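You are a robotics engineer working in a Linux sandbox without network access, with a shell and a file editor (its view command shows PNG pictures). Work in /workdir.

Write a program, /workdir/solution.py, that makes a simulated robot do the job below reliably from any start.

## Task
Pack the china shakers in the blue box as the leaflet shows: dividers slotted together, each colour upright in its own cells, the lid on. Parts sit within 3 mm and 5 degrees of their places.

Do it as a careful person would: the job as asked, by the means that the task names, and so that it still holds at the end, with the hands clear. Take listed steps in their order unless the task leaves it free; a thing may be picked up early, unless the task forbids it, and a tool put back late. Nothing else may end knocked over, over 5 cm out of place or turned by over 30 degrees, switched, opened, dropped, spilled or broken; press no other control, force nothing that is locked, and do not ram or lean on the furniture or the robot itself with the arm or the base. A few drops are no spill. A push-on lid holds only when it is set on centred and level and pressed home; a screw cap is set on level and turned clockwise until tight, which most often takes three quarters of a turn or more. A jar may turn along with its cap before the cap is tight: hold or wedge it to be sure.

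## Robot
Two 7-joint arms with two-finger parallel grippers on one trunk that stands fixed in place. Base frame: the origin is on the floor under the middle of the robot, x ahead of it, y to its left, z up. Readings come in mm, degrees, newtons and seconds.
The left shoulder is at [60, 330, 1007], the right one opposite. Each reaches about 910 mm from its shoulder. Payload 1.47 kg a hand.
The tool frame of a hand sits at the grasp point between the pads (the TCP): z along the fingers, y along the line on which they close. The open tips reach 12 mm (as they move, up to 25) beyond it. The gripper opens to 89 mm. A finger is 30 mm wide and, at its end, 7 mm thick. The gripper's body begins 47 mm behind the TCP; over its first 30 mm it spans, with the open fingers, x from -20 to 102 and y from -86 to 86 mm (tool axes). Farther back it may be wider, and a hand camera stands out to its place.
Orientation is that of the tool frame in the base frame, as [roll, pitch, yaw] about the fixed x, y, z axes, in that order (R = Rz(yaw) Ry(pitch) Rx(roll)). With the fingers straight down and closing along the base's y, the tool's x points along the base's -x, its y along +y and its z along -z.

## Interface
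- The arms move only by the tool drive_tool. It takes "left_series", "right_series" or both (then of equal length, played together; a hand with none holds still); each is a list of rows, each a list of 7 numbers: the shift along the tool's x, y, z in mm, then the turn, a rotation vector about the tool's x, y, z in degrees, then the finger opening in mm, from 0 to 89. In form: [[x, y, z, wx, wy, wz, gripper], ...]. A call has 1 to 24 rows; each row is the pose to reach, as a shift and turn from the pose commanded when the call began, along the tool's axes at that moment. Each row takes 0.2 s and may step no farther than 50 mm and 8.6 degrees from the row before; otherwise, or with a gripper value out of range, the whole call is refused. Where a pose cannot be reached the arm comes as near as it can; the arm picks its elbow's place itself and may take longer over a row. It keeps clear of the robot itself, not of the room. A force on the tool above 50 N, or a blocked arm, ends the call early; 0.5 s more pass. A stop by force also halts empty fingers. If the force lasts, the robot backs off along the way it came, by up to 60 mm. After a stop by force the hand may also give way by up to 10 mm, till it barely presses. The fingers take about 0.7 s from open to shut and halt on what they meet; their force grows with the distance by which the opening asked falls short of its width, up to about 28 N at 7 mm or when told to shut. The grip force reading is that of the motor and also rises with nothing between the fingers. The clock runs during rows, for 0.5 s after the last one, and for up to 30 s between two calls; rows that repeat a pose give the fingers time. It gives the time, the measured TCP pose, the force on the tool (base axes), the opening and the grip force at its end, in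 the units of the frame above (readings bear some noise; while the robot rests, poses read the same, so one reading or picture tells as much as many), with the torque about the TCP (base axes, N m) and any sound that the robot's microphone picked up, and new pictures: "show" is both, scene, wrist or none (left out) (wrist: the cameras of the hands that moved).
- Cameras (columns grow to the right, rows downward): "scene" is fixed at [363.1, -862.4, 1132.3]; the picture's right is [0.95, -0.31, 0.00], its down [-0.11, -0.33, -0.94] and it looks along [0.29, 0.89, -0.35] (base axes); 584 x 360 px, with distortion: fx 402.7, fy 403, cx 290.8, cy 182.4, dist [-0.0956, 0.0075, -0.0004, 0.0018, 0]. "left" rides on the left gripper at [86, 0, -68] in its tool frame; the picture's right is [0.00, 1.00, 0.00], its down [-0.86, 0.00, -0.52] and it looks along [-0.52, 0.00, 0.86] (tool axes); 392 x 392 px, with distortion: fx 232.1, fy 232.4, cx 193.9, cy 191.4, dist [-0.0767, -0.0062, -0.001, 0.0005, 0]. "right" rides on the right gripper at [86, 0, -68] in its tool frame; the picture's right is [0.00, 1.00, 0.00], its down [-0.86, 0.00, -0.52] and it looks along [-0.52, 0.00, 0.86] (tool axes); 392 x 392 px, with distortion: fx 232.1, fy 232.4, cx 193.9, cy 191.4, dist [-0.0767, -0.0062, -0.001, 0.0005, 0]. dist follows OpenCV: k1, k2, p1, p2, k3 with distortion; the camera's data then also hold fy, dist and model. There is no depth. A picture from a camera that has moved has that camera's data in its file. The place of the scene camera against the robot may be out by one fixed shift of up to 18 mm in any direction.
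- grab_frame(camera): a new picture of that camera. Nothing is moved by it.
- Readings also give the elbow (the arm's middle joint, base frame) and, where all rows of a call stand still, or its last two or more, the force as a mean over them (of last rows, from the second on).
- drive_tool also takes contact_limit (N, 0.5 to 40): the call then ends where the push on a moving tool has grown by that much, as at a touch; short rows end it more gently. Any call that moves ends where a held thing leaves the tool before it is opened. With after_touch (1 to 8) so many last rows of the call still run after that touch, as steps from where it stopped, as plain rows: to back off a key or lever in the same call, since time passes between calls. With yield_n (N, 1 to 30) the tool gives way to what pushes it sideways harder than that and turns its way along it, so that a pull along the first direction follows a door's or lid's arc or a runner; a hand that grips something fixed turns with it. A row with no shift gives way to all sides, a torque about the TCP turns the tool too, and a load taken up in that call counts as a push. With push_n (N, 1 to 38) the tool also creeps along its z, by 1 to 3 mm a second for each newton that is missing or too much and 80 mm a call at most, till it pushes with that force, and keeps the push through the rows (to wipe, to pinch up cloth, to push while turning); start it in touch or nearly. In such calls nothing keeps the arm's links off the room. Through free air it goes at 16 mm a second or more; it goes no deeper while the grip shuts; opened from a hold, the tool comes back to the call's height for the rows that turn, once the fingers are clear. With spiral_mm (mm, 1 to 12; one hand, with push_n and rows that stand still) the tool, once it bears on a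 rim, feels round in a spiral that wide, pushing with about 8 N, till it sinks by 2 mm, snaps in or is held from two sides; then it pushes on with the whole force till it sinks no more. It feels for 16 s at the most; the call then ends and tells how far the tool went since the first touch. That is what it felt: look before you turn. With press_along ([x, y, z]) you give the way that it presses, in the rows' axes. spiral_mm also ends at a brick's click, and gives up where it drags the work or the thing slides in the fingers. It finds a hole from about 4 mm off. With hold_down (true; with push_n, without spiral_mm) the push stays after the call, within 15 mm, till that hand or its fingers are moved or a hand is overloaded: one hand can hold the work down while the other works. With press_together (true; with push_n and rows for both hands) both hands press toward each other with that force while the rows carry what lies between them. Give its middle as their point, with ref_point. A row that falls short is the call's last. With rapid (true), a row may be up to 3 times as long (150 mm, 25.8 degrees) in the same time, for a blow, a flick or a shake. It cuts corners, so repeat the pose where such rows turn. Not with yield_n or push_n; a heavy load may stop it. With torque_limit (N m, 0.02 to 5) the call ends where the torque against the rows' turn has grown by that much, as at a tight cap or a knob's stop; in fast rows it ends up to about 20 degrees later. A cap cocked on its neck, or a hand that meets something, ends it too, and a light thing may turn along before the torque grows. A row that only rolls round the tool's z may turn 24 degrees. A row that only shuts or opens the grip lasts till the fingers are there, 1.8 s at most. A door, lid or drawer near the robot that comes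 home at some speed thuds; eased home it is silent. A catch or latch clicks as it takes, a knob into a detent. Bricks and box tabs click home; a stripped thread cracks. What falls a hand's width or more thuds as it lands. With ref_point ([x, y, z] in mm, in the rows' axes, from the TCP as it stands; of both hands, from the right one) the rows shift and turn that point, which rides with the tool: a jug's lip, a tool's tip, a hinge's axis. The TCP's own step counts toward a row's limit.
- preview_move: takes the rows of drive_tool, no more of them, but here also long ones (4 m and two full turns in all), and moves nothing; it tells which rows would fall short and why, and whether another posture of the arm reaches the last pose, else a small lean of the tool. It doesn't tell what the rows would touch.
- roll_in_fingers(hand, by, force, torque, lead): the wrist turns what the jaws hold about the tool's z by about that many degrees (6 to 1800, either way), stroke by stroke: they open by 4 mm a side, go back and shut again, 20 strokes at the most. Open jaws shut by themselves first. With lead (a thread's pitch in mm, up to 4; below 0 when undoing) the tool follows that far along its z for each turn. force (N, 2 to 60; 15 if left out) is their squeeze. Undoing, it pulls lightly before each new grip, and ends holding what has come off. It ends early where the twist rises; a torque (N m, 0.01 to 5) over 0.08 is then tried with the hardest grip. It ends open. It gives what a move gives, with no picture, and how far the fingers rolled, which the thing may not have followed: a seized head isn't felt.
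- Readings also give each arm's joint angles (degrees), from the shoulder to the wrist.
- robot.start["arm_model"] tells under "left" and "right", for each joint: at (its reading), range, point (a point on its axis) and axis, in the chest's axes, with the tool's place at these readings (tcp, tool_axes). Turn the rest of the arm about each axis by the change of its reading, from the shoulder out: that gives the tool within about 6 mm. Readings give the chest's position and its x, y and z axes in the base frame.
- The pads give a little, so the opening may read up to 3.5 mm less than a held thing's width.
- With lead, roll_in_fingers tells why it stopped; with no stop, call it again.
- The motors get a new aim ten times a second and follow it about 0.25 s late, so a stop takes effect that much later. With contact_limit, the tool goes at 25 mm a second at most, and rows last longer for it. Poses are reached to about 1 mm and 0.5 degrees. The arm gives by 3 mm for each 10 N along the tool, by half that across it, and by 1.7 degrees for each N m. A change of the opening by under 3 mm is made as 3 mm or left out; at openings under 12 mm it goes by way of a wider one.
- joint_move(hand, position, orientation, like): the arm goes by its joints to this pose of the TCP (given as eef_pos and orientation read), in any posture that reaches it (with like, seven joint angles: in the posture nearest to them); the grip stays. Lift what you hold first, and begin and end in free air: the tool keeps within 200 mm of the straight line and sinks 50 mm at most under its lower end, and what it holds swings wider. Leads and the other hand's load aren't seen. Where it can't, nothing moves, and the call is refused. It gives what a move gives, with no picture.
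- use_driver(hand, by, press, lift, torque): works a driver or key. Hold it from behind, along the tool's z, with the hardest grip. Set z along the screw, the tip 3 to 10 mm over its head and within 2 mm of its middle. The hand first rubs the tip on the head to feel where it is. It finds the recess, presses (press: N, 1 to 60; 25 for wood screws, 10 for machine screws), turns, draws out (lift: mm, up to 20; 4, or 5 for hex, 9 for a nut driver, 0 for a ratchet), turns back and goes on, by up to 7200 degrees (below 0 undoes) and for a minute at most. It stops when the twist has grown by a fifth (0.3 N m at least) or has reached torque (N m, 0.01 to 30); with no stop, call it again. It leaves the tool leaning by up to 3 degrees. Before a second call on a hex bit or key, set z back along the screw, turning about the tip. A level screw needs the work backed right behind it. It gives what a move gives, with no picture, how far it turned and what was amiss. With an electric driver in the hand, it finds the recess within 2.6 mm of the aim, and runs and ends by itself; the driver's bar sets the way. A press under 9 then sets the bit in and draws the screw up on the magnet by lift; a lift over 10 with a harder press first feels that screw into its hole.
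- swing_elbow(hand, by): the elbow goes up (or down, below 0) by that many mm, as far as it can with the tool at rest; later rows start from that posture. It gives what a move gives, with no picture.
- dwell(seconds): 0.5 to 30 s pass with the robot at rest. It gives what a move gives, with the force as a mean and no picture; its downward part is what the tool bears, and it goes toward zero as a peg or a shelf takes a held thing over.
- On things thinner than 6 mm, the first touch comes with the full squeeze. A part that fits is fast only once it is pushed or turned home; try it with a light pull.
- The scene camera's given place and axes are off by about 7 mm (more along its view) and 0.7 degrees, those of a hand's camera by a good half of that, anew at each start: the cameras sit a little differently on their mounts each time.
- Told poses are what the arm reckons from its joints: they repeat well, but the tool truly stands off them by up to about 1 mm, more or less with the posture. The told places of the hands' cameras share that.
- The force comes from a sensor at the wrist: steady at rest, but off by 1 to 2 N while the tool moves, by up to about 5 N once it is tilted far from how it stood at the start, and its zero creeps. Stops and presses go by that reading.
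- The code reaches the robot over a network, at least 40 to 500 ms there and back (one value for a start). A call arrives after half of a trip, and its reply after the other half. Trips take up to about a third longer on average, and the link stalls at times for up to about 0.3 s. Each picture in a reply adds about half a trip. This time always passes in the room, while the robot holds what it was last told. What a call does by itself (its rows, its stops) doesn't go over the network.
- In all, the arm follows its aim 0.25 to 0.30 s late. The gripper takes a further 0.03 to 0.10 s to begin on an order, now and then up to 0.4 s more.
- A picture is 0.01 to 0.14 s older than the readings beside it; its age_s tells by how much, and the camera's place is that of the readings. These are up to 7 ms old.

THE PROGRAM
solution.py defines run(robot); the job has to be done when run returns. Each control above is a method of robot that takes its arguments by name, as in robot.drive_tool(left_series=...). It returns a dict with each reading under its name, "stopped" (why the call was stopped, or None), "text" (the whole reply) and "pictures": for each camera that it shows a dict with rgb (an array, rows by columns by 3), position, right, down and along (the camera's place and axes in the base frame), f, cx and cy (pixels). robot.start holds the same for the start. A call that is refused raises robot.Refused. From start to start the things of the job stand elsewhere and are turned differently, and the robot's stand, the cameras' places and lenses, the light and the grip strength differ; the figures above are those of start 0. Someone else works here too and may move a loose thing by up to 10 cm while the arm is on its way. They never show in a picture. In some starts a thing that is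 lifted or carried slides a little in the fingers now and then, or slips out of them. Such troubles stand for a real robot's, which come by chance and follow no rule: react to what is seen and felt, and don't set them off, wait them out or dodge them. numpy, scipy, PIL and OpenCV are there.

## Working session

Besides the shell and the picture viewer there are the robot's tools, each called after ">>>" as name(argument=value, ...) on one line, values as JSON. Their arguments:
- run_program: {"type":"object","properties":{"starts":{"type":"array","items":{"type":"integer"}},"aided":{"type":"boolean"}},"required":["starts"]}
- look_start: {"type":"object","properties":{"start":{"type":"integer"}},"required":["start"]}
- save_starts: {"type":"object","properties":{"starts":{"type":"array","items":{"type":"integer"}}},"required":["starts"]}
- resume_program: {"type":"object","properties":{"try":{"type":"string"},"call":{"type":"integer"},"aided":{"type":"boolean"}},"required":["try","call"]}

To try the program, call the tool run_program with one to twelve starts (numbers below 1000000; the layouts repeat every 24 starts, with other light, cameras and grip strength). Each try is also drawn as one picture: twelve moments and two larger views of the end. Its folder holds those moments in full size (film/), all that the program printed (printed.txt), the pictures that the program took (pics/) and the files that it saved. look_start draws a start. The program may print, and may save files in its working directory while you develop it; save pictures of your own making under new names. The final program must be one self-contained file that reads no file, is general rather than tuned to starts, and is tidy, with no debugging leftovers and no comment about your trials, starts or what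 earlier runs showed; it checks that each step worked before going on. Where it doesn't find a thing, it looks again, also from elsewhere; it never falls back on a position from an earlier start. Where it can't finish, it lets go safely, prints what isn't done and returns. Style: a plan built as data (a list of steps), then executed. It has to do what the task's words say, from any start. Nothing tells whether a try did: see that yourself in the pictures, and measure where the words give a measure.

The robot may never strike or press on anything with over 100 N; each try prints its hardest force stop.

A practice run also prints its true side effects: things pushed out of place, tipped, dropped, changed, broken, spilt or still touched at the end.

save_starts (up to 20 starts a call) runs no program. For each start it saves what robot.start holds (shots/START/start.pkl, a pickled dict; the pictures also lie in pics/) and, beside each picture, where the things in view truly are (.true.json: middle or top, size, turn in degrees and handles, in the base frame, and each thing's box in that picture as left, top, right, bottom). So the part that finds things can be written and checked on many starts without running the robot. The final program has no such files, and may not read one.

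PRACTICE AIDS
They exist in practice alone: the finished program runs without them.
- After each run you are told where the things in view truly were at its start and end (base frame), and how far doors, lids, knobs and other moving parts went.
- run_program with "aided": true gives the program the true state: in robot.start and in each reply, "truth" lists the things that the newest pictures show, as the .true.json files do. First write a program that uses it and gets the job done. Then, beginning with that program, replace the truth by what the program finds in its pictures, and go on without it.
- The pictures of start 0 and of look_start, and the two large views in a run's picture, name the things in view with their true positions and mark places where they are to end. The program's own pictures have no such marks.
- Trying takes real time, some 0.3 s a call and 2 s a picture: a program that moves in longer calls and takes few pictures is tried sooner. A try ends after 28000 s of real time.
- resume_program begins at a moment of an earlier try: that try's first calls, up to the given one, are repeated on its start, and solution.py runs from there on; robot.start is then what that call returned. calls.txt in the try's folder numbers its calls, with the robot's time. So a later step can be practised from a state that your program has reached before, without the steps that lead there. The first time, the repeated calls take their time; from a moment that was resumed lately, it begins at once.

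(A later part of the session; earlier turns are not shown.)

```bash
cd /workdir && cat dev/p7_find.py dev/p8_bench.py
```

```text
# --------------------------------------------------------------------------
# Finding things
# --------------------------------------------------------------------------

LAYERS = np.arange(0, 105, 8)


class Plan:
    """Pictures laid onto level planes: what lies in a plane falls on the same spot in all of them."""

    def __init__(self, views, low, high, step=2.5):
        self.views, self.step = views, step
        self.xy = np.dstack(np.meshgrid(*[np.arange(a, b, step) for a, b in zip(low, high)], indexing='ij'))
        self.planes = {}

    def points(self, height):
        return np.dstack([self.xy, np.full(self.xy.shape[:2], TABLE + height)])

    def plane(self, height):
        if height not in self.planes:
            points = self.points(height)
            self.planes[height] = []
            for view in self.views:
                pixels = view.project(points).astype(np.float32)
                weights = sample(view.open, pixels) / (1 + (norm(points - view.eye, axis=2) / 400) ** 4)
                self.planes[height].append((view, pixels, weights.astype(np.float32)))
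        return self.planes[height]

    def mean(self, height, picture):
        layers = self.plane(height)
        return (sum(weights * picture(view, pixels) for view, pixels, weights in layers)
                / (sum(weights for _, _, weights in layers) + 0.05))

    def tone(self, name, height):
        return self.mean(height, lambda view, pixels: sample(view.tone(name), pixels))

    def matches(self, pattern, count, spacing, yaws=range(0, 180, 3)):
        """The best places and yaws for a pattern of bands."""
        size = int(max(norm(np.add(band.outer, (0, abs(band.offset)))) for band in pattern) / self.step) + 1
        x, y = np.mgrid[-size:size + 1, -size:size + 1] * self.step
        best, best_yaws = np.full(self.xy.shape[:2], -np.inf), np.zeros(self.xy.shape[:2])
        for yaw in yaws:
            cos, sin = polar(yaw)
            score = 0
            for band in pattern:
                along, across = np.abs(cos * x + sin * y), np.abs(cos * y - sin * x - band.offset)
                outer, inner = ((np.minimum(a - along, b - across) / self.step + 0.5).clip(0, 1)
                                for a, b in (band.outer, band.inner))
                kernel = (outer - inner).astype(np.float32)
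                score += band.weight * cv2.filter2D(band.plan, -1, kernel / kernel.sum(), borderType=cv2.BORDER_CONSTANT)
            best_yaws[score > best] = yaw
            best = np.maximum(best, score)
        return [shift(*self.xy[spot], TABLE) @ turn(z=best_yaws[spot]) for spot in peaks(best, count, spacing / self.step)]


# The area between two rectangles, given by their half sizes, and how much a plan's values count there.
Band = namedtuple('Band', 'plan weight outer inner offset', defaults=((-9, -9), 0))


def peaks(scores, count, spacing):
    """Indices of the highest local maxima."""
    tops = np.argwhere((scores == ndimage.maximum_filter(scores, 2 * int(spacing) + 1)) & (scores > 0.05))
    return [tuple(top) for top in tops[np.argsort(-scores[tuple(tops.T)])[:count]]]


def box_guesses(plan):
    cream, navy = plan.tone('cream', RIM), plan.tone('navy', LEDGE / 2)
    pattern = [Band(cream, 1, (101, 77), (91, 67)), Band(cream, -1, (115, 91), (104, 80)), Band(navy, 1, (108, 84), (101, 77))]
    return [Thing('box', pose) for pose in plan.matches(pattern, 3, 40)]


def lid_guesses(plan):
    navy, tab = plan.tone('navy', BOARD + 44), plan.tone('tab', BOARD + 58)
    pattern = [Band(navy, 1, (105, 81), (93, 69)), Band(navy, -0.5, (120, 96), (108, 84)),
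               Band(navy, -0.5, (90, 66), (78, 54)), Band(tab, 0.5, (6, 21))]
    return [Thing('lid', raised(pose, BOARD - 2)) for pose in plan.matches(pattern, 3, 40)]


def leaflet_guesses(plan):
    low, high = plan.tone('table', 0), plan.tone('pale', 100)
    pattern = [Band(plan.tone('pale', 0) - low, 1, (212, 12), offset=12), Band(low, 1, (212, 12), offset=-12),
               Band(low, 0.5, (240, 8), (212, 8), 0), Band(high, 1, (212, 20), offset=58)]
    return [Thing('leaflet', raised(pose, 2) @ turn(x=60)) for pose in plan.matches(pattern, 3, 40, range(0, 360, 3))]


def board_guesses(plan):
    wood, table = plan.tone('wood', BOARD), plan.tone('table', BOARD)
    half = PLANK.high[0, :2]
    pattern = [Band(wood - table, 1, half, half - 20), Band(table - wood, 1, half + 20, half)]
    return [Thing('board', pose) for pose in plan.matches(pattern, 4, 60)]


def divider_guesses(plan, name):
    """Dividers that stand on a board: the light crest lies between darker strips."""
    half = SHAPES[name].high[0, 0]
    light = plan.mean(BOARD + 40, lambda view, pixels: sample(view.shades[..., 0], pixels))
    card = plan.tone('card', BOARD + 24)
    pattern = [Band(light, 1, (half, 1.5)), Band(light, -1, (half, 6), (half, 2.5)),
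               Band(card, 0.5, (half, 2), (half - 20, 2)), Band(card, -0.5, (half + 20, 2), (half + 3, 2))]
    return [Thing(name, raised(pose, BOARD)) for pose in plan.matches(pattern, 6, 14, np.arange(0, 180, 1.5))]


@functools.lru_cache(None)
def resting_poses(name):
    """Ways in which a shaker may stand, lean or lie, with its middle over the origin and its lowest point at 0."""
    shape = SHAPES[name]
    poses = [turn(z=heading) @ turn(y=tilt) @ shift(*-shape.middle)
             for tilt, count in ((0, 1), (20, 6), (58, 12), (95, 18)) for heading in np.arange(count) * 360 / count]
    return np.array([raised(pose, -apply(pose, shape.skin(8))[:, 2].min()) for pose in poses])


def shaker_guesses(plan, name, free):
    """Free spots that have the shaker's colour from all sides, each with the poses that fill it best."""
    shape = SHAPES[name]
    volume = np.dstack([plan.tone(name, height) for height in LAYERS]) * free
    cell = np.array([plan.step, plan.step, LAYERS[1]])
    near, wide = (ndimage.gaussian_filter(volume, np.array(size) / cell) for size in ((8, 8, 8), (25, 25, 8)))
    skin = shape.skin(15)
    inner, outer = (shape.middle + (skin - shape.middle) * scale for scale in ((0.7, 0.7, 0.85), (1.4, 1.4, 1.2)))
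    offsets = np.array(list(itertools.product(range(-12, 13, 4), range(-12, 13, 4), (0, BOARD, RIM - 2))))
    poses, guesses = resting_poses(name), []

    def share(points, spot):
        places = (points @ poses[:, :3, :3].transpose(0, 2, 1) + poses[:, None, :3, 3])[:, None] + offsets[:, None]
        return ndimage.map_coordinates(volume, np.moveaxis(places / cell + (*spot, 0), -1, 0), order=1).mean(2)

    for spot in peaks((near - 0.7 * wide)[..., 2:-2].max(2), 6, 22 / plan.step):
        scores = share(inner, spot) - 0.7 * share(outer, spot)
        order = np.argsort(-scores.max(1))
        reverse = next((k for k in order if poses[k, :3, 2] @ poses[order[0], :3, 2] < -0.5), 0)
        for k in {0, reverse, *order[:2]}:
            if scores[k].max() > max(0.3, 0.7 * scores.max()):
                guesses.append(Thing(name, shift(*np.r_[plan.xy[spot], TABLE] + offsets[scores[k].argmax()]) @ poses[k]))
    return guesses


# --------------------------------------------------------------------------
# The bench: what is where, and how the hands get about
# --------------------------------------------------------------------------

COUNTS = {'box': 1, 'leaflet': 1, 'board': 2, 'lid': 1, 'short divider': 3, 'long divider': 2, **dict.fromkeys(SHAKERS, 2)}
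CRUISE = TABLE + 90


class Bench:
    def __init__(self, robot):
        self.hands = [Hand(robot, side) for side in ('left', 'right')]
        self.views = [View(hand, robot.start['pictures'][hand.side]) for hand in self.hands]
        self.table = Table(self.hands)
        for view in self.views:
            self.table.add(view)
        self.things, self.clips = [], []
        self.active = None
        self.calibrated = False

    def all(self, *names):
        return [thing for thing in self.things if thing.name in names]

    def loose(self, *names):
        return [thing for thing in self.all(*names) if not thing.packed]

    @property
    def box(self):
        return self.all('box')[0]

    @property
    def standing(self):
        """Everything that is not in a hand."""
        return [thing for thing in self.things if all(thing is not hand.load for hand in self.hands)]

    def in_box(self, thing):
        return (np.abs(apply(inv(self.box.pose), thing.middle)[:2]) < (98, 74)).all()

    def on_board(self, thing):
        return any((np.abs(apply(inv(board.pose), thing.middle)[:2]) < PLANK.high[0, :2]).all() for board in self.all('board'))

    def contents(self):
        return [thing for thing in self.standing if thing.name in HANDLING and thing is not self.box and self.in_box(thing)]

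    def place_box(self, pose):
        """Note a new place of the box, and so of all that is in it."""
        motion = pose @ inv(self.box.pose)
        for thing in self.contents() + [self.box]:
            thing.pose = motion @ thing.pose

    def clearance(self, points, skip=(), most=25.0):
        """The least distance of the points from the table and the things on it."""
        least = min(most, points[:, 2].min() - TABLE, self.table.room.depth(points).min() + 20)
        for thing in self.standing + self.clips:
            near = points[points[:, 2] < thing.middle[2] + thing.shape.radius + least]
            near = near[norm(near - thing.middle, axis=1) < thing.shape.radius + least]
            if len(near) and thing not in skip:
                least = min(least, thing.distance(near).min())
        return least

    # Getting about

    def bulk(self, hand, pose):
        points = hand.skin(pose, max(hand.gap, hand.order))
        return np.vstack([points, hand.load.at(pose @ hand.grip).skin(12)]) if hand.load else points

    def aloft(self, hand, pose):
        """The pose, raised till the hand and its load are above all the parts."""
        for _ in range(2):
            pose = hand.eased(raised(pose, max(0, CRUISE - self.bulk(hand, pose)[:, 2].min())))
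        return pose

    def travel(self, hand, goal):
        """Go up, across and down to a pose."""
        self.use(hand)
        start, end = self.aloft(hand, hand.pose), self.aloft(hand, goal)
        needed = min(self.clearance(self.bulk(hand, pose), most=12) for pose in (start, end)) - 1
        for back, rise in itertools.product((0, 60, 120), (0, 30, 80)):
            vias = [hand.eased(shift(*-polar(hand.heading(pose), back), rise) @ pose) for pose in (start, end)]
            goals = [start, *vias, end]
            across = [pose for a, b in zip(goals, goals[1:]) for pose in hand.way(a, b)]
            if all(self.clearance(self.bulk(hand, pose)) > needed for pose in across):
                goals = [pose for pose, before in zip(goals + [goal], [hand.pose] + goals) if max(apart(pose, before)) > 0.5]
                hand.move(*goals or [goal])
                return hand.raise_elbow()
        raise Trouble(f'the {hand.side} hand has no free way')

    def use(self, hand):
        """Only one arm works at a time."""
        if self.active not in (None, hand):
            self.park(self.active)
        self.active = hand

    def park(self, hand):
        if hand.load:
            side = np.sign(hand.shoulder[1])
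            places = [hand.over(side * heading, 600, 150) for heading in range(45, -30, -5)]
            self.travel(hand, next((pose for pose in places if self.table.top.depth(pose[:3, 3]) > 130), hand.rest))
        else:
            self.travel(hand, hand.rest)
        self.active = None

    # Looking

    def look_at(self, hand, point, spins, distance):
        """Pictures of a point from several sides, as far as there is room for them."""
        views = []
        for spin in sorted(spins, key=lambda spin: -spin * hand.spin(hand.pose)):
            pose = self.aloft(hand, hand.aimed(point, spin, distance))
            if self.clearance(self.bulk(hand, pose)) > 15:
                self.travel(hand, pose)
                views.append(hand.look())
        return views

    def nearest_hand(self, point):
        return min(self.hands, key=lambda hand: norm(point - hand.shoulder) + 400 * bool(hand.load))

    def survey(self, least_gain):
        """Look over the table till a further picture would tell little."""
        for _ in range(24):
            wanted, options = self.table.wanted(), []
            for hand in self.hands:
                field = hand.open_field()
                options += [(gain(hand, pose, field, *wanted), hand, pose) for pose in lookouts(hand, self.table) if not hand.load]
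            options = [option for option in options if option[0] > least_gain]
            if not options:
                break
            _, hand, pose = max(options, key=lambda option: option[0] * (1 if option[1] is self.active else 0.6))
            hand.order = 0.0
            self.travel(hand, pose)
            self.views.append(hand.look())
            self.table.add(self.views[-1])

    def plan_view(self, step):
        cells = self.table.grid[self.table.top.depth(self.table.grid) > -55]
        cells = cells[norm(cells[:, None] - self.table.shoulders, axis=2).min(1) < 1000]
        return Plan(self.views, cells.min(0)[:2], cells.max(0)[:2], step)

    def views_of(self, thing, count=8):
        views = [view for view in self.views if view.shows(thing.skin(15)).mean() > 0.3]
        return sorted(views, key=lambda view: norm(view.eye - thing.middle))[:count]

    def overlaps(self, thing):
        core = thing.middle + 0.8 * (thing.skin(10) - thing.middle)
        return any((other.distance(core) < 1).mean() > 0.3 for other in self.standing)

    def rests(self, shaker):
        """Whether it is borne by something, and not sunk into anything."""
        return abs(self.clearance(shaker.skin(5))) < 5 and self.table.top.depth(shaker.middle) > -20

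    def missing(self, name):
        return COUNTS[name] - len(self.all(name))

    def confirm(self, guesses, freedom, reaches, least):
        """Fit each guess, and keep the best of those whose outline is really there."""
        found = []
        for thing in guesses:
            views = self.views_of(thing)
            if views and not self.overlaps(thing):
                fit({thing: freedom}, views, self.standing, reaches)
                share, count = support(thing, views, self.standing)
                share *= count / (count + 20)
                if thing.name in SHAKERS:
                    share *= min(1.0, filling(thing, views, self.standing) / 0.7) * self.rests(thing)
                found.append(((share - least) * thing.shape.radius, thing))
        for merit, thing in sorted(found, key=lambda pair: -pair[0]):
            if merit > 0 and self.missing(thing.name) and not self.overlaps(thing):
                self.things.append(thing)

    def calibrate(self):
        """Look at the box from three sides with each hand, and find from that how the cameras sit."""
        close = []
        for hand in sorted(self.hands, key=lambda hand: hand is not self.active):
            hand.order = 0.0
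            close += self.look_at(hand, self.box.middle, (-100, 0, 100), 270)
        self.views += close
        views = [view for view in self.views if view.gap > 88 or norm(view.eye - self.box.middle) < 450 or view in close]
        self.box.pose = raised(self.box.pose, TABLE - self.box.pose[2, 3])
        fit({self.box: doubt((20, 20, 0.01), (0.1, 0.1, 10))}, views, (), (12, 8, 5, 3, 2), self.hands)
        LOG('calib', np.array([10 * support(self.box, [view])[0] for view in close]), *[np.r_[h.offset, h.fix[:3, 3], turn_of(h.fix)] for h in self.hands])
        if any(share < 0.45 and count > 40 for share, count in (support(self.box, [view]) for view in close)):
            raise Trouble('the pictures of the box do not agree')
        self.calibrated = True

    def find_large_things(self):
        plan = self.plan_view(4.0)
        self.confirm(box_guesses(plan), ON_TABLE, (10, 6, 3, 2), 0.25)
        self.confirm(leaflet_guesses(plan), LOOSE, (10, 6, 3, 2), 0.45)
        self.confirm(board_guesses(plan), ON_TABLE, (8, 4, 2), 0.3)
        self.confirm(lid_guesses(plan), LOOSE, (10, 6, 3, 2), 0.45)
        for board in self.all('board'):
            self.table.bears(board)

    def find_parts(self):
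        plan = self.plan_view(2.0)
        self.confirm([guess for name in DIVIDERS if self.missing(name) for guess in divider_guesses(plan, name)], LEVEL, (3, 2), 0.45)
        plan = self.plan_view(4.0)
        points = np.stack([plan.points(height) for height in LAYERS], 2)
        free = self.table.top.depth(points) > -55
        for thing in self.standing:
            near = norm(points - thing.middle, axis=-1) < thing.shape.radius + 5
            free[near] &= thing.distance(points[near]) > (0 if thing.name == 'board' else 4)
        self.confirm([guess for name in SHAKERS if self.missing(name) for guess in shaker_guesses(plan, name, free)], LOOSE, (6, 4, 3, 2), 0.5)
        for thing in self.standing:
            if thing.name in SHAKERS and not thing.packed:
                self.refine(thing, self.views_of(thing))

    def refine(self, thing, views):
        """Fit a loose part anew; a shaker that nearly stands upright does so exactly."""
        fit({thing: LOOSE}, views, self.standing, (3, 2))
        if thing.name in SHAKERS:
            axis = UP if thing.tilt < 7 else thing.pose[:3, 2]
            thing.pose = shift(*thing.middle) @ turn(z=bearing(axis)) @ turn(y=angle_between(UP, axis)) @ shift(*-thing.shape.middle)
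            if thing.tilt < 7:
                fit({thing: LEVEL}, views, self.standing, (2,))

    def face_box(self, before):
        """The box looks the same from both sides: its front is where it was, or else towards the robot."""
        back = self.box.pose[:3, 3] if before is None else before[:3, 1]
        self.box.pose = self.box.pose @ turn(z=180 * (self.box.pose[:2, 1] @ back[:2] < 0))

    def take_stock(self):
        """Find everything anew.  What is missing is looked for from further places."""
        if self.things:
            self.views = []
            self.table.renew()
        old_box = self.box if self.all('box') else None
        kept = [thing for thing in self.things if thing.packed or thing not in self.standing]
        for least_gain in (22, 9, 3):
            self.survey(least_gain)
            self.things = [thing for thing in kept if not thing.packed]
            self.find_large_things()
            if not self.all('box'):
                continue
            if not self.calibrated:
                self.calibrate()
                self.things = []
                self.find_large_things()
            self.face_box(old_box and old_box.pose)
            for thing in kept:
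                if thing.packed:
                    thing.pose = self.box.pose @ inv(old_box.pose) @ thing.pose
                    self.things.append(thing)
            old_box = self.box
            self.find_parts()
            LOG('stock', least_gain, len(self.views), {name: self.missing(name) for name in COUNTS if self.missing(name)}, self.hands[0].reply['t'])
            if not any(map(self.missing, COUNTS)):
                break
        if not self.all('box'):
            self.things = kept + [old_box] * bool(old_box)
            raise Trouble('the box is not to be seen')
        self.clips = self.clips or [Thing('clips', thing.pose, Blocks([slab(thing.shape.high[0, 0], 5, 0, 14)]))
                                    for thing in self.all(*DIVIDERS)]

    def find_box(self, hand):
        """Find the box near where it was."""
        before = self.box.pose
        for spins in ((hand.spin(hand.pose),), (-70, 70)):
            views = self.look_at(hand, self.box.middle, spins, 330)
            guesses = box_guesses(Plan(views, before[:2, 3] - 260, before[:2, 3] + 260, 4.0)) if views else []
            for box in guesses:
                loads = [hand.load] * bool(hand.load)
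                fit({box: ON_TABLE}, views, loads, (10, 6, 3, 2))
                share, count = support(box, views[-1:], loads)
                LOG('find_box', xyyaw(box.pose), share, count)
                if share > 0.5 and count > 60:
                    self.place_box(box.pose @ turn(z=180 * (box.pose[:3, 1] @ before[:3, 1] < 0)))
                    return
        raise Trouble('the box is no longer where it was')

    def measure_box(self, view):
        """Correct the box's place by one close picture; tells whether it is still there."""
        box = self.box.at(self.box.pose)
        others = [box] + [thing for thing in self.things if thing is not self.box]
        fit({box: doubt((5, 5, 1), (0.15, 0.15, 3))}, [view], others, (8, 5, 3, 2))
        share, count = support(box, [view], others)
        LOG('measure_box', xyyaw(box.pose) - xyyaw(self.box.pose), round(share, 2), count, TRUTH(box), view=view)
        if share < 0.5 or count < 30:
            return False
        self.place_box(box.pose)
        return True
```

```bash
cd /workdir && cat dev/p9_moves.py dev/p9x_job.py
```

```text
# --------------------------------------------------------------------------
# Choosing grasps and places
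# --------------------------------------------------------------------------

# A way to hold a part: the tool's pose in the part's frame, the part's width there, and the opening to come with.
Grasp = namedtuple('Grasp', 'pose width opening cost')

# How a kind of part is handled: its grasps, the turns that leave it as it is, how many degrees the fingers may
# be off when they shut, how far it may swing between them, how far it goes down into its place, and the force
# that presses it home.
Handling = namedtuple('Handling', 'grasps turns give swing depth press')

# A part to be taken by a hand, with the tool's pose in the part's frame as it stands, and where it is to go.
Move = namedtuple('Move', 'cost hand part grasp turn goal')
NO_MOVE = Move(np.inf, *[None] * 5)


def pinch(point, lean, depth, width, room, cost=0.0):
    """The fingers reach `depth` beyond the point, leaning about the line on which they shut."""
    pose = shift(*point) @ turn(y=lean) @ FINGERS_DOWN @ shift(z=depth - tip_depth(width))
    return Grasp(pose, width, width + 2 * room, cost)


def head_grasps(shape):
    return [pinch((0, 0, 56), lean, 8 - abs(lean) / 12, 2 * shape.width_at(shape.band), 7) for lean in range(-36, 37, 6)]


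def body_grasps(shape):
    return [pinch((0, 0, height), lean, 7, 2 * shape.width_at(height - 4), 8, abs(height - 24) / 8)
            for height in (22, 30) for lean in range(-115, 116, 5) if abs(lean) > 25]


def divider_grasps(along):
    return [pinch((x, 0, 34), lean, 12 - abs(lean) / 4, 3, 5.5, abs(x - along[0]) / 20) for x in along for lean in range(-24, 25, 8)]


def tab_grasps():
    grasps = [pinch((0, 0, LID_TOP + 10), lean, 7 - abs(lean) / 4, 12, 8) for lean in range(-24, 25, 8)]
    return [grasp._replace(pose=turn(z=90) @ grasp.pose) for grasp in grasps]


def wall_grasps():
    """Grasps of the box's collar, each at the middle of a cell."""
    walls = [(x, 75.5, 0) for x in (-24.5, 24.5, -73.5, 73.5)] + [(y, 99.5, 90) for y in (0, -49, 49)]
    grasps = [(pinch((along, out, RIM - 6), lean, 8 - abs(lean) / 4, 3, 5.5, abs(along) / 30), yaw)
              for along, out, yaw in walls for lean in (-12, 0, 12)]
    return [grasp._replace(pose=turn(z=yaw) @ grasp.pose @ turn(z=side)) for grasp, yaw in grasps for side in HALVES]


ROUND, HALVES = range(0, 360, 15), (0, 180)
HANDLING = {'long divider': Handling(divider_grasps((12, -12)), HALVES, 8, 0.3, RIM - FLOOR, 0),
            'short divider': Handling(divider_grasps((0,)), HALVES, 8, 0.3, RIM - FLOOR, 15),
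            'lid': Handling(tab_grasps(), HALVES, 12, 1, RIM - LEDGE, 38),
            'box': Handling(wall_grasps(), HALVES, 0, 0, 0, 0),
            **{name: Handling(head_grasps(shape), ROUND, 0, 3, RIM - FLOOR, 0) for name, shape in SHAKERS.items()}}


def easiest(bench, hand, poses, costs, gap, skip, lift=0.0, bound=np.inf):
    """The cost and index of the tool pose that is easiest to reach, also `lift` higher, and has most room."""
    poses = np.array(poses)
    costs = costs + np.maximum(hand.strain(poses), hand.strain(raised(poses, lift)))
    best = bound, None
    for k in np.argsort(costs)[:60]:
        if costs[k] >= best[0]:
            break
        room = min(bench.clearance(hand.skin(raised(poses[k], height), gap), skip, 8) for height in (0, 12))
        cost = costs[k] + (8 - room) ** 2 / 12 if room > 1 else np.inf
        if cost < best[0]:
            best = cost, k
    return best if best[1] is not None else (np.inf, None)


def best_pick(bench, hand, part, grasp, bound=np.inf):
    """The cost of taking the part so, and the turn about its z with which to do it."""
    handling = HANDLING[part.name]
    options = list(itertools.product(handling.turns, range(0, handling.give + 1, 2)))
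    poses = [hand.leant(part.pose @ turn(z=angle) @ grasp.pose, give) for angle, give in options]
    skip = [part] + [clips for clips in bench.clips if part.name in DIVIDERS]
    cost, k = easiest(bench, hand, poses, np.array(options)[:, 1] / 2 + grasp.cost, grasp.opening, skip, 0, bound)
    return cost, None if k is None else options[k][0]


def release_gap(width):
    return max(width + 8, 14)


def best_seat(bench, hand, part, grasp, place, bound=np.inf):
    """The cost of putting the part in its place with this grasp, and its pose there in the box's frame."""
    handling = HANDLING[part.name]
    seats = [place @ turn(z=angle) for angle in handling.turns]
    poses = [bench.box.pose @ seat @ grasp.pose for seat in seats]
    cost, k = easiest(bench, hand, poses, 0.0, release_gap(grasp.width), [part], handling.depth + 3, bound)
    return cost, None if k is None else seats[k]


def packing_move(bench, parts, place):
    """The easiest way to bring one of the parts straight to its place."""
    best = NO_MOVE
    for part, hand in itertools.product(parts, bench.hands):
        extra = part.tilt / 10 + (hand is not bench.active) + norm(part.middle - hand.shoulder) / 50
        for grasp in sorted(HANDLING[part.name].grasps, key=lambda grasp: grasp.pose[2, 2]):
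            put, seat = best_seat(bench, hand, part, grasp, place, best.cost - extra)
            if seat is not None:
                take, angle = best_pick(bench, hand, part, grasp, best.cost - extra - put)
                if angle is not None:
                    best = Move(extra + put + take, hand, part, grasp, angle, seat)
    return best


def free_spots(bench, part, keep_out, room):
    """Level places with so much room around them, and their costs: the less room, the more."""
    spots = bench.table.grid[::2, ::2].reshape(-1, 3)
    spots = spots[bench.table.top.depth(spots) > 40 + room / 2]
    level = np.ones(len(spots), bool)
    for board in bench.all('board'):
        inside = (board.shape.high[0, :2] - np.abs(apply(inv(board.pose), spots)[:, :2])).min(1)
        spots[inside > 0, 2] = TABLE + BOARD
        level &= np.abs(inside) > room * 0.7
    others = [thing for thing in bench.standing + bench.clips + keep_out if thing is not part and thing.name != 'board']
    free = np.min([thing.distance(spots + 12 * UP) for thing in others], axis=0)
    chosen = level & (free > room) & (norm((spots - bench.box.middle)[:, :2], axis=1) > 90)
    return spots[chosen], np.maximum(70 - free[chosen], 0) / 15


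def best_set_down(bench, hand, part, grasp, poses, costs, bound=np.inf):
    """The cost of setting the part down in the easiest of these poses, and that pose."""
    cost, k = easiest(bench, hand, poses @ grasp.pose, costs, release_gap(grasp.width), [part], 15, bound)
    return cost, None if k is None else poses[k]


def spot_poses(bench, part, spots, costs, tilts):
    """Poses of a shaker resting at the spots, with these tilts and any yaw."""
    ways = [turn(z=yaw) @ turn(y=tilt) @ shift(*-part.shape.middle) for tilt in tilts for yaw in ROUND]
    ways = np.array([raised(way, -apply(way, part.shape.skin(5))[:, 2].min()) for way in ways])
    poses = np.array([shift(*spot) @ ways for spot in spots]).reshape(-1, 4, 4)
    return poses, np.add.outer(costs, np.repeat(np.abs(np.subtract(tilts, tilts[0])) / 3, len(ROUND))).ravel()


def standing_move(bench, part, spots, costs):
    """The easiest way to stand a shaker upright at one of the spots."""
    best = NO_MOVE
    poses, costs = spot_poses(bench, part, spots, costs, (0, -9, 9))
    grasps = HANDLING[part.name].grasps + body_grasps(part.shape) * bool(part.tilt > 25)
    for hand, grasp in itertools.product(bench.hands if len(poses) else (), grasps):
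        least = (costs + hand.strain(poses @ grasp.pose)).min()
        take, angle = best_pick(bench, hand, part, grasp, best.cost - least) if least < best.cost else (np.inf, None)
        if angle is not None:
            put, goal = best_set_down(bench, hand, part, grasp, poses, costs, best.cost - take)
            if goal is not None:
                best = Move(take + put, hand, part, grasp, angle, goal)
    return best


def laying_move(bench, part, keep_out):
    """A way to lay a shaker down elsewhere, so that it can be stood up from there."""
    spots, costs = free_spots(bench, part, keep_out, 45)
    costs = costs + np.abs(norm(spots[:, None] - bench.table.shoulders, axis=2) - 620).min(1) / 30
    order = np.argsort(costs)[:8]
    bench.things.remove(part)
    try:
        for spot, heading in itertools.product(spots[order], range(0, 360, 45)):
            lying = part.at(shift(*spot) @ turn(z=heading) @ turn(y=95) @ shift(*-part.shape.middle))
            lying.pose = raised(lying.pose, spot[2] - lying.skin(5)[:, 2].min())
            goals = np.array([lying.pose @ turn(z=angle) for angle in HALVES])
            best = NO_MOVE
            for hand, grasp in itertools.product(bench.hands, body_grasps(part.shape)):
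                put, goal = best_set_down(bench, hand, part, grasp, goals, 0.0, best.cost)
                take, angle = best_pick(bench, hand, part, grasp, best.cost - put) if goal is not None else (np.inf, None)
                if angle is not None:
                    best = Move(take + put, hand, part, grasp, angle, goal)
            if best.hand and standing_move(bench, lying, spot[None], np.zeros(1)).hand:
                return best
    finally:
        bench.things.append(part)
    return NO_MOVE


def relay_move(bench, part, keep_out=()):
    """A way to get a shaker upright, at a free spot from where it can be packed."""
    packers = [hand for hand in bench.hands if norm((bench.box.middle - hand.shoulder)[:2]) < 715]
    spots, costs = free_spots(bench, part, list(keep_out), 35)
    reach = np.min([norm((spots - hand.shoulder)[:, :2], axis=1) for hand in packers or bench.hands], axis=0)
    costs = costs + np.maximum(reach - 690, 0) / 15 + norm(spots - part.middle, axis=1) / 150
    move = standing_move(bench, part, spots, costs)
    return move if move.hand or part.tilt < 25 else laying_move(bench, part, list(keep_out))


def takers(bench, part):
    """Each hand and grasp with which the part can be reached, and the strain of that."""
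    handling = HANDLING[part.name]
    holders = [(hand, inv(hand.grip), 0.0) for hand in bench.hands if hand.load is part]
    return holders or [(hand, grasp.pose, hand.strain(np.array(
        [hand.leant(part.pose @ turn(z=angle) @ grasp.pose, give) for angle in handling.turns for give in (0, handling.give)])).min())
        for hand in bench.hands for grasp in handling.grasps]


def awkwardness(bench, poses, steps):
    """How hard it is for the arms to do the steps with the box in each of these poses."""
    total = np.zeros(len(poses))
    for name, place in steps:
        handling, parts = HANDLING[name], bench.loose(name)
        if name in SHAKERS:
            hand = bench.nearest_hand(np.mean([part.middle for part in bench.loose(*SHAKERS) or [bench.box]], axis=0))
            total += (np.maximum(norm((poses @ place)[:, :2, 3] - hand.shoulder[:2], axis=1) - 740, 0) / 45) ** 3
            continue
        worst = np.zeros(len(poses))
        for part in parts:
            ways = [strain + hand.strain(raised(poses @ place @ turn(z=angle) @ grasp, handling.depth + 3))
                    for hand, grasp, strain in takers(bench, part) if strain < np.inf for angle in handling.turns]
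            worst = np.maximum(worst, np.min(ways or [np.zeros(len(poses))], axis=0))
        total += worst
    return total


def box_way(bench, steps):
    """The poses by which to slide the box to a better place, if it pays, and the shakers that are in the way."""
    box = bench.box
    changes = np.array(list(itertools.product(range(-160, 161, 16), range(-160, 161, 16), range(-48, 49, 12))))

    def moved(change):
        return shift(*change[:2]) @ box.pose @ turn(z=change[2])

    def gaps(pose):
        return np.array([box.at(pose).distance(points).min() for points in skins] + [bench.table.top.depth(apply(pose, feet)).min() + 25])

    costs = awkwardness(bench, np.array([moved(change) for change in changes]), steps)
    costs += 4 * changes.any(1) + norm(changes[:, :2], axis=1) / 16 + np.abs(changes[:, 2]) / 12
    others = [thing for thing in bench.standing if thing is not box and thing not in bench.contents()]
    skins = [points[points[:, 2] < points[:, 2].min() + RIM] for points in (thing.skin(10) for thing in others)]
    feet = corners(BOX.low.min(0), BOX.high.max(0))
    needed = np.array([10 if thing.name in SHAKERS else 0 for thing in others] + [0])
    needed = np.maximum(needed, np.minimum(gaps(box.pose) - 1, 8))
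    best = np.inf, [], []
    for k in np.argsort(costs)[:1500]:
        if costs[k] >= best[0]:
            break
        if not changes[k].any():
            return [], []
        blocked = np.zeros(len(needed), bool)
        for part in (1, 0.5, 0.75, 0.25, 0):
            blocked |= gaps(moved(part * changes[k])) < needed
            in_way = [thing for thing, hit in zip(others, blocked) if hit]
            cost = costs[k] + sum((2 + 3 * (thing.tilt < 25)) if thing.name in SHAKERS else np.inf for thing in in_way)
            if blocked[-1] or cost >= best[0]:
                break
        else:
            count = int(np.abs(changes[k]).max() / 3)
            best = cost, [moved(changes[k] * part) for part in np.linspace(0, 1, count + 1)], in_way
    return best[1:]


def sliding_move(bench, way):
    """The easiest way to take the box by its collar and lead it along the way."""
    best = NO_MOVE
    for hand, grasp in itertools.product(bench.hands, HANDLING['box'].grasps):
        take, angle = (np.inf, None) if hand.load else best_pick(bench, hand, bench.box, grasp, best.cost)
        if angle is not None:
            poses = np.array(way) @ turn(z=angle) @ grasp.pose
            cost = take + hand.strain(poses).max() + (hand is not bench.active)
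            if cost < best.cost and all(bench.clearance(hand.skin(pose, 3), [bench.box] + bench.contents()) > 2 for pose in poses[::5]):
                best = Move(cost, hand, bench.box, grasp, angle, way[-1])
    return best


# --------------------------------------------------------------------------
# Handling the parts
# --------------------------------------------------------------------------

def ease(hand, goal, step, force):
    """Go gently to a pose; tells whether something was touched on the way."""
    stopped = hand.drive(hand.route([goal], step), contact_limit=force)
    if stopped or apart(hand.pose, goal)[0] > 1.3: LOG('ease', stopped and stopped[:80].replace('the force on the tool changed by as much as was asked', 'touch')[11:45], (hand.pose[:3, 3] - goal[:3, 3]), round(apart(hand.pose, goal)[1], 1), 'F', hand.force, 'gap', hand.gap)
    return bool(stopped)


def sight(bench, view, part):
    """Correct a part's place by a close picture; tells whether it is still there."""
    if part is bench.box:
        return bench.measure_box(view)
    before = part.pose
    fit({part: ASKEW if part.tilt > 2 else AT_REST}, [view], bench.standing, (14, 8, 4, 2))
    share, count = support(part, [view], bench.standing)
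    LOG('sight', part.name, part.middle - apply(before, part.shape.middle), round(apart(before, part.pose)[1], 1), round(share, 2), count, TRUTH(part), view=view)
    if share > 0.4 and count > 10:
        return True
    part.pose = before
    return False


def holds(hand):
    return hand.gap > 1.5


def check_grip(bench, hand):
    """Take a picture, and find from it how the load lies in the fingers now."""
    view, part = hand.look(), hand.load
    if not holds(hand):
        raise Trouble(f'the {part.name} has slipped from the fingers')
    fit({part: doubt((1.5, 0.4, 2), (0.7, HANDLING[part.name].swing, 0.5), hand.pose[:3, :3])}, [view], (), (6, 4, 2))
    share, count = support(part, [view])
    change = inv(hand.pose) @ part.pose @ inv(hand.grip)
    LOG('grip', part.name, change[:3, 3], turn_of(change), round(share, 2), count, TRUTH(part), view=view)
    if share > 0.35:
        hand.grip = inv(hand.pose) @ part.pose
    part.pose = hand.pose @ hand.grip
    return view


def clasp(bench, move):
    """Come down on a part and shut the fingers; gives the part's pose between them."""
    hand, part, grasp = move.hand, move.part, move.grasp

    def tool(height):
        return hand.eased(raised(part.pose @ turn(z=move.turn) @ grasp.pose, height))

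    LOG('clasp', hand.side, part.name, part.middle, round(part.tilt), 'lean', lean_of(tool(0)), 'spin', round(hand.spin(tool(0))), 'cost', round(move.cost, 1))
    bench.use(hand)
    hand.order = grasp.opening
    bench.travel(hand, tool(60))
    for height in (28, 0):
        if not sight(bench, hand.look(), part):
            raise Trouble(f'the {part.name} is no longer where it was')
        if ease(hand, tool(height), 6 if height else 4, 5):
            raise Trouble(f'something is in the way over the {part.name}')
    if not sight(bench, hand.look(), part):
        raise Trouble(f'the {part.name} is no longer where it was')
    if apart(hand.pose, tool(0))[0] > 1.5:
        ease(hand, tool(0), 2, 5)
    error = inv(hand.pose) @ part.pose @ turn(z=move.turn) @ grasp.pose
    hand.open_to(0)
    LOG('shut', hand.gap, round(grasp.width, 1), error[:3, 3], turn_of(error), 'F', hand.force, 'J', np.round(hand.joints))
    if not holds(hand) or abs(hand.gap - grasp.width) > 5:
        hand.open_to(grasp.opening)
        raise Trouble(f'the fingers did not shut on the {part.name} as they should')
    return shift(error[0, 3], 0, error[2, 3]) @ turn(y=turn_of(error)[1]) @ inv(grasp.pose)


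def take(bench, move):
    hand, part = move.hand, move.part
    hand.grip = clasp(bench, move)
    hand.load, part.packed = part, None
    hand.move(hand.eased(raised(hand.pose, 16)), step=4)
    LOG('lifted', hand.gap, hand.force)
    hand.move(bench.aloft(hand, hand.pose), step=16)
    check_grip(bench, hand)


def let_go(hand):
    """Open the fingers and draw them up clear of the part."""
    if hand.load:
        hand.load.pose = hand.pose @ hand.grip
    hand.open_to(release_gap(hand.gap))
    hand.load = None
    hand.move(hand.eased(raised(hand.pose, 20)), hand.eased(raised(hand.pose, 50)), step=10)


def set_down(bench, hand, goal):
    """Set the load down on the table, in about this pose."""
    bench.travel(hand, hand.eased(raised(goal, 40) @ inv(hand.grip)))
    check_grip(bench, hand)
    touched = ease(hand, hand.eased(raised(goal, 8) @ inv(hand.grip)), 5, 4)
    touched = touched or ease(hand, hand.eased(raised(goal, -12) @ inv(hand.grip)), 1.5, 3)
    if not touched or (hand.pose @ hand.grip)[2, 3] > goal[2, 3] + 12:
        raise Trouble(f'the {hand.load.name} found no footing')
    let_go(hand)


def relay(bench, part, keep_out=()):
    """Move a shaker to where it is easier to take, and upright if that can be done in one go."""
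    if part.tilt > 7:
        inspect(bench, part)
    move = relay_move(bench, part, keep_out)
    if not move.hand:
        raise Trouble(f'the {part.name} shaker cannot be got at')
    LOG('relay', part.name, move.goal[:3, 3], round(angle_between(move.goal[:3, 2], UP)))
    take(bench, move)
    set_down(bench, move.hand, move.goal)
    if part.tilt < 14:
        part.pose = shift(*part.pose[:2, 3], TABLE + BOARD * bench.on_board(part))
    else:
        inspect(bench, part)


def inspect(bench, part):
    """Look closely, from several sides, at a part that does not stand squarely."""
    hand = bench.nearest_hand(part.middle)
    bench.use(hand)
    hand.order = 0.0
    views = bench.look_at(hand, part.middle, (-90, 0, 90), 220)
    before = part.pose
    fit({part: LOOSE}, views, bench.standing, (8, 5))
    bench.refine(part, views)
    share, count = support(part, views, bench.standing)
    LOG('inspect', part.name, part.middle - apply(before, part.shape.middle), round(apart(before, part.pose)[1], 1), round(part.tilt), round(share, 2), count, TRUTH(part), view=views[-1])
    if share < 0.45:
        raise Trouble(f'the {part.name} is no longer where it was')


def slide_box(bench, way):
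    """Lead the box over the table by its collar."""
    move = sliding_move(bench, way)
    if not move.hand:
        raise Trouble('the box cannot be taken by its collar')
    hand = move.hand
    clasp(bench, move)
    tool = inv(bench.box.pose) @ hand.pose
    start = hand.pose
    stopped = hand.drive(hand.way(start, way[0] @ tool, 3) + [pose @ tool for pose in way[1:] + way[-1:]], contact_limit=15)
    LOG('slid', stopped, hand.force, xyyaw(way[0]), xyyaw(way[-1]))
    bench.place_box(shift(z=start[2, 3] - hand.pose[2, 3]) @ hand.pose @ inv(tool))
    let_go(hand)
    bench.find_box(hand)


def bring_box_in_reach(bench, steps):
    """Slide the box to where the arms can do the steps, if they cannot well do them where it stands."""
    for _ in range(COUNTS['box'] + 2 * len(SHAKERS)):
        way, in_way = box_way(bench, steps)
        LOG('box_way', xyyaw(bench.box.pose), way and xyyaw(way[-1]), [thing.name for thing in in_way])
        if not in_way:
            return slide_box(bench, way) if way else None
        relay(bench, max(in_way, key=lambda thing: thing.tilt), [bench.box.at(pose) for pose in way[::6] + way[-1:]])


def line_up(bench, hand, seat, height):
    """Bring the load over its seat, till a picture shows it there; tells whether the box has stayed in place."""
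    for _ in range(4):
        goal = raised(bench.box.pose @ seat, height) @ inv(hand.grip)
        touched = ease(hand, hand.eased(goal), 5, 4)
        if not bench.measure_box(check_grip(bench, hand)):
            return False
        if touched:
            raise Trouble(f'the {hand.load.name} has met something over the box')
        miss = inv(raised(bench.box.pose @ seat, height)) @ hand.load.pose
        LOG('miss', miss[:3, 3], turn_of(miss))
        if norm(miss[:2, 3]) < 0.7 and norm(turn_of(miss)) < 0.7:
            break
    return True


def lower(bench, hand, seat):
    """Let the load down into its seat, and press it home; tells whether it got there."""
    handling = HANDLING[hand.load.name]
    start = hand.pose
    height = (inv(bench.box.pose @ seat) @ start @ hand.grip)[2, 3]

    def down_to(level, step, force):
        ease(hand, raised(start, level - height), step, force)
        return height + hand.pose[2, 3] - start[2, 3]

    if down_to(handling.depth - 8, 1.2, 6) > handling.depth - 5:
        return False
    left = down_to(5, 3, 6)
    if left < 6.5:
        left = down_to(-9, 1.2, 3)
    if handling.press and (left > 1 or hand.load.name == 'lid'):
        left = down_to(-4 - handling.press, 1.5, handling.press)
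    LOG('lowered', round(left, 2))
    return left < 3


def misfit(bench, part, place):
    """How far a part is from a place in the box: 1 is as far as it may be."""
    seat = part.at(bench.box.pose @ place)
    turned = min(apart(seat.pose @ turn(z=angle), part.pose)[1] for angle in HALVES)
    return max(norm(part.middle - seat.middle) / 2.3, (part.tilt if part.name in SHAKERS else turned) / 3)


def insert(bench, hand, place):
    """Bring the load to its place in the box and leave it there."""
    part = hand.load
    depth = HANDLING[part.name].depth
    for offset in ((0, 0), (0, 0), (1.5, 0), (-1.5, 0), (0, 1.5), (0, -1.5)):
        _, seat = best_seat(bench, hand, part, Grasp(inv(hand.grip), hand.gap, 0, 0), place)
        if seat is None:
            raise Trouble(f'the {part.name} cannot be brought to its place as it is held')
        seat = seat @ shift(*offset)
        hover = bench.aloft(hand, bench.box.pose @ seat @ inv(hand.grip))
        LOG('insert', part.name, offset, 'lean', lean_of(hover), 'spin', round(hand.spin(hover)), 'slack', round(hand.slack(hover)))
        bench.travel(hand, hover)
        if not (bench.measure_box(check_grip(bench, hand)) and line_up(bench, hand, seat, depth + 6)):
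            bench.find_box(hand)
        elif lower(bench, hand, seat):
            hand.grip = inv(hand.pose) @ raised(hand.pose @ hand.grip, (bench.box.pose @ seat - hand.pose @ hand.grip)[2, 3])
            let_go(hand)
            view = hand.look()
            if part.name != 'lid':
                bench.measure_box(view)
            if not sight(bench, view, part):
                raise Trouble(f'the {part.name} is not to be seen in its place')
            miss = inv(bench.box.pose @ seat) @ part.pose
            LOG('PLACED', part.name, miss[:3, 3], turn_of(miss), round(misfit(bench, part, place), 1), hand.reply['t'])
            return
    raise Trouble(f'the {part.name} does not go into its place')


# --------------------------------------------------------------------------
# The job
# --------------------------------------------------------------------------

Step = namedtuple('Step', 'part place')

ROWS = (('red', 'red', 'yellow', 'yellow'), ('blue', 'blue', 'green', 'green'), ('white', 'white', 'black', 'black'))
PLAN = [*(Step('long divider', shift(0, y * PITCH, FLOOR)) for y in (0.5, -0.5)),
        *(Step('short divider', shift(x * PITCH, 0, FLOOR) @ turn(z=90)) for x in (-1, 0, 1)),
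        *(Step(colour, shift((column - 1.5) * PITCH, (1 - row) * PITCH, FLOOR))
          for row, colours in enumerate(ROWS) for column, colour in enumerate(colours)),
        Step('lid', shift(z=LEDGE))]


def fetch(bench, steps):
    """Get the part for the first of the steps into a hand, and give that hand."""
    name, place = steps[0]
    for _ in range(5):
        parts = [part for part in bench.loose(name) if bench.in_box(part)] or bench.loose(name)
        if not parts:
            raise Trouble(f'no {name} is to be seen')
        if name == 'lid':
            inspect(bench, parts[0])
        move = packing_move(bench, parts, place)
        if move.hand and name in SHAKERS and move.part.tilt > 7:
            inspect(bench, move.part)
            move = packing_move(bench, parts, place)
        if move.hand:
            take(bench, move)
            return move.hand
        if name in SHAKERS:
            relay(bench, min(parts, key=lambda part: part.tilt))
        else:
            bring_box_in_reach(bench, steps)
    raise Trouble(f'no {name} can be brought to its place')


def recover(bench):
    """Get clear of whatever went wrong, and look at everything anew."""
    for hand in bench.hands:
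        if hand.load and not holds(hand):
            bench.things.remove(hand.load)
            hand.load = None
    if bench.active:
        bench.active.drive(bench.active.route([bench.aloft(bench.active, bench.active.pose)], 12))
    bench.take_stock()


def steps_left(bench):
    """Tick off the steps whose part is in its place, and give the others."""
    for step in PLAN:
        if not any(thing.packed is step for thing in bench.things):
            for part in bench.loose(step.part):
                if part in bench.standing and misfit(bench, part, step.place) < 1:
                    part.packed = step
    return [step for step in PLAN if not any(thing.packed is step for thing in bench.things)]


def run(robot):
    bench = Bench(robot)
    for hand in sorted(bench.hands, key=lambda hand: abs(hand.pose[1, 3])):
        hand.order = 0.0
        hand.repose(hand.rest)
        hand.open_to(0)
    bench.take_stock()
    troubles = 0
    for _ in range(26):
        steps = steps_left(bench)
        if not steps or troubles > 2:
            break
        try:
            holder = next((hand for hand in bench.hands if hand.load), None)
            if len(steps) == len(PLAN):
                bring_box_in_reach(bench, steps)
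            insert(bench, holder or fetch(bench, steps), steps[0].place)
        except Trouble as trouble:
            LOG('TROUBLE', trouble)
            print(trouble)
            troubles += 1
            recover(bench)
    print('left', len(steps))
    bench.park(bench.active)
```

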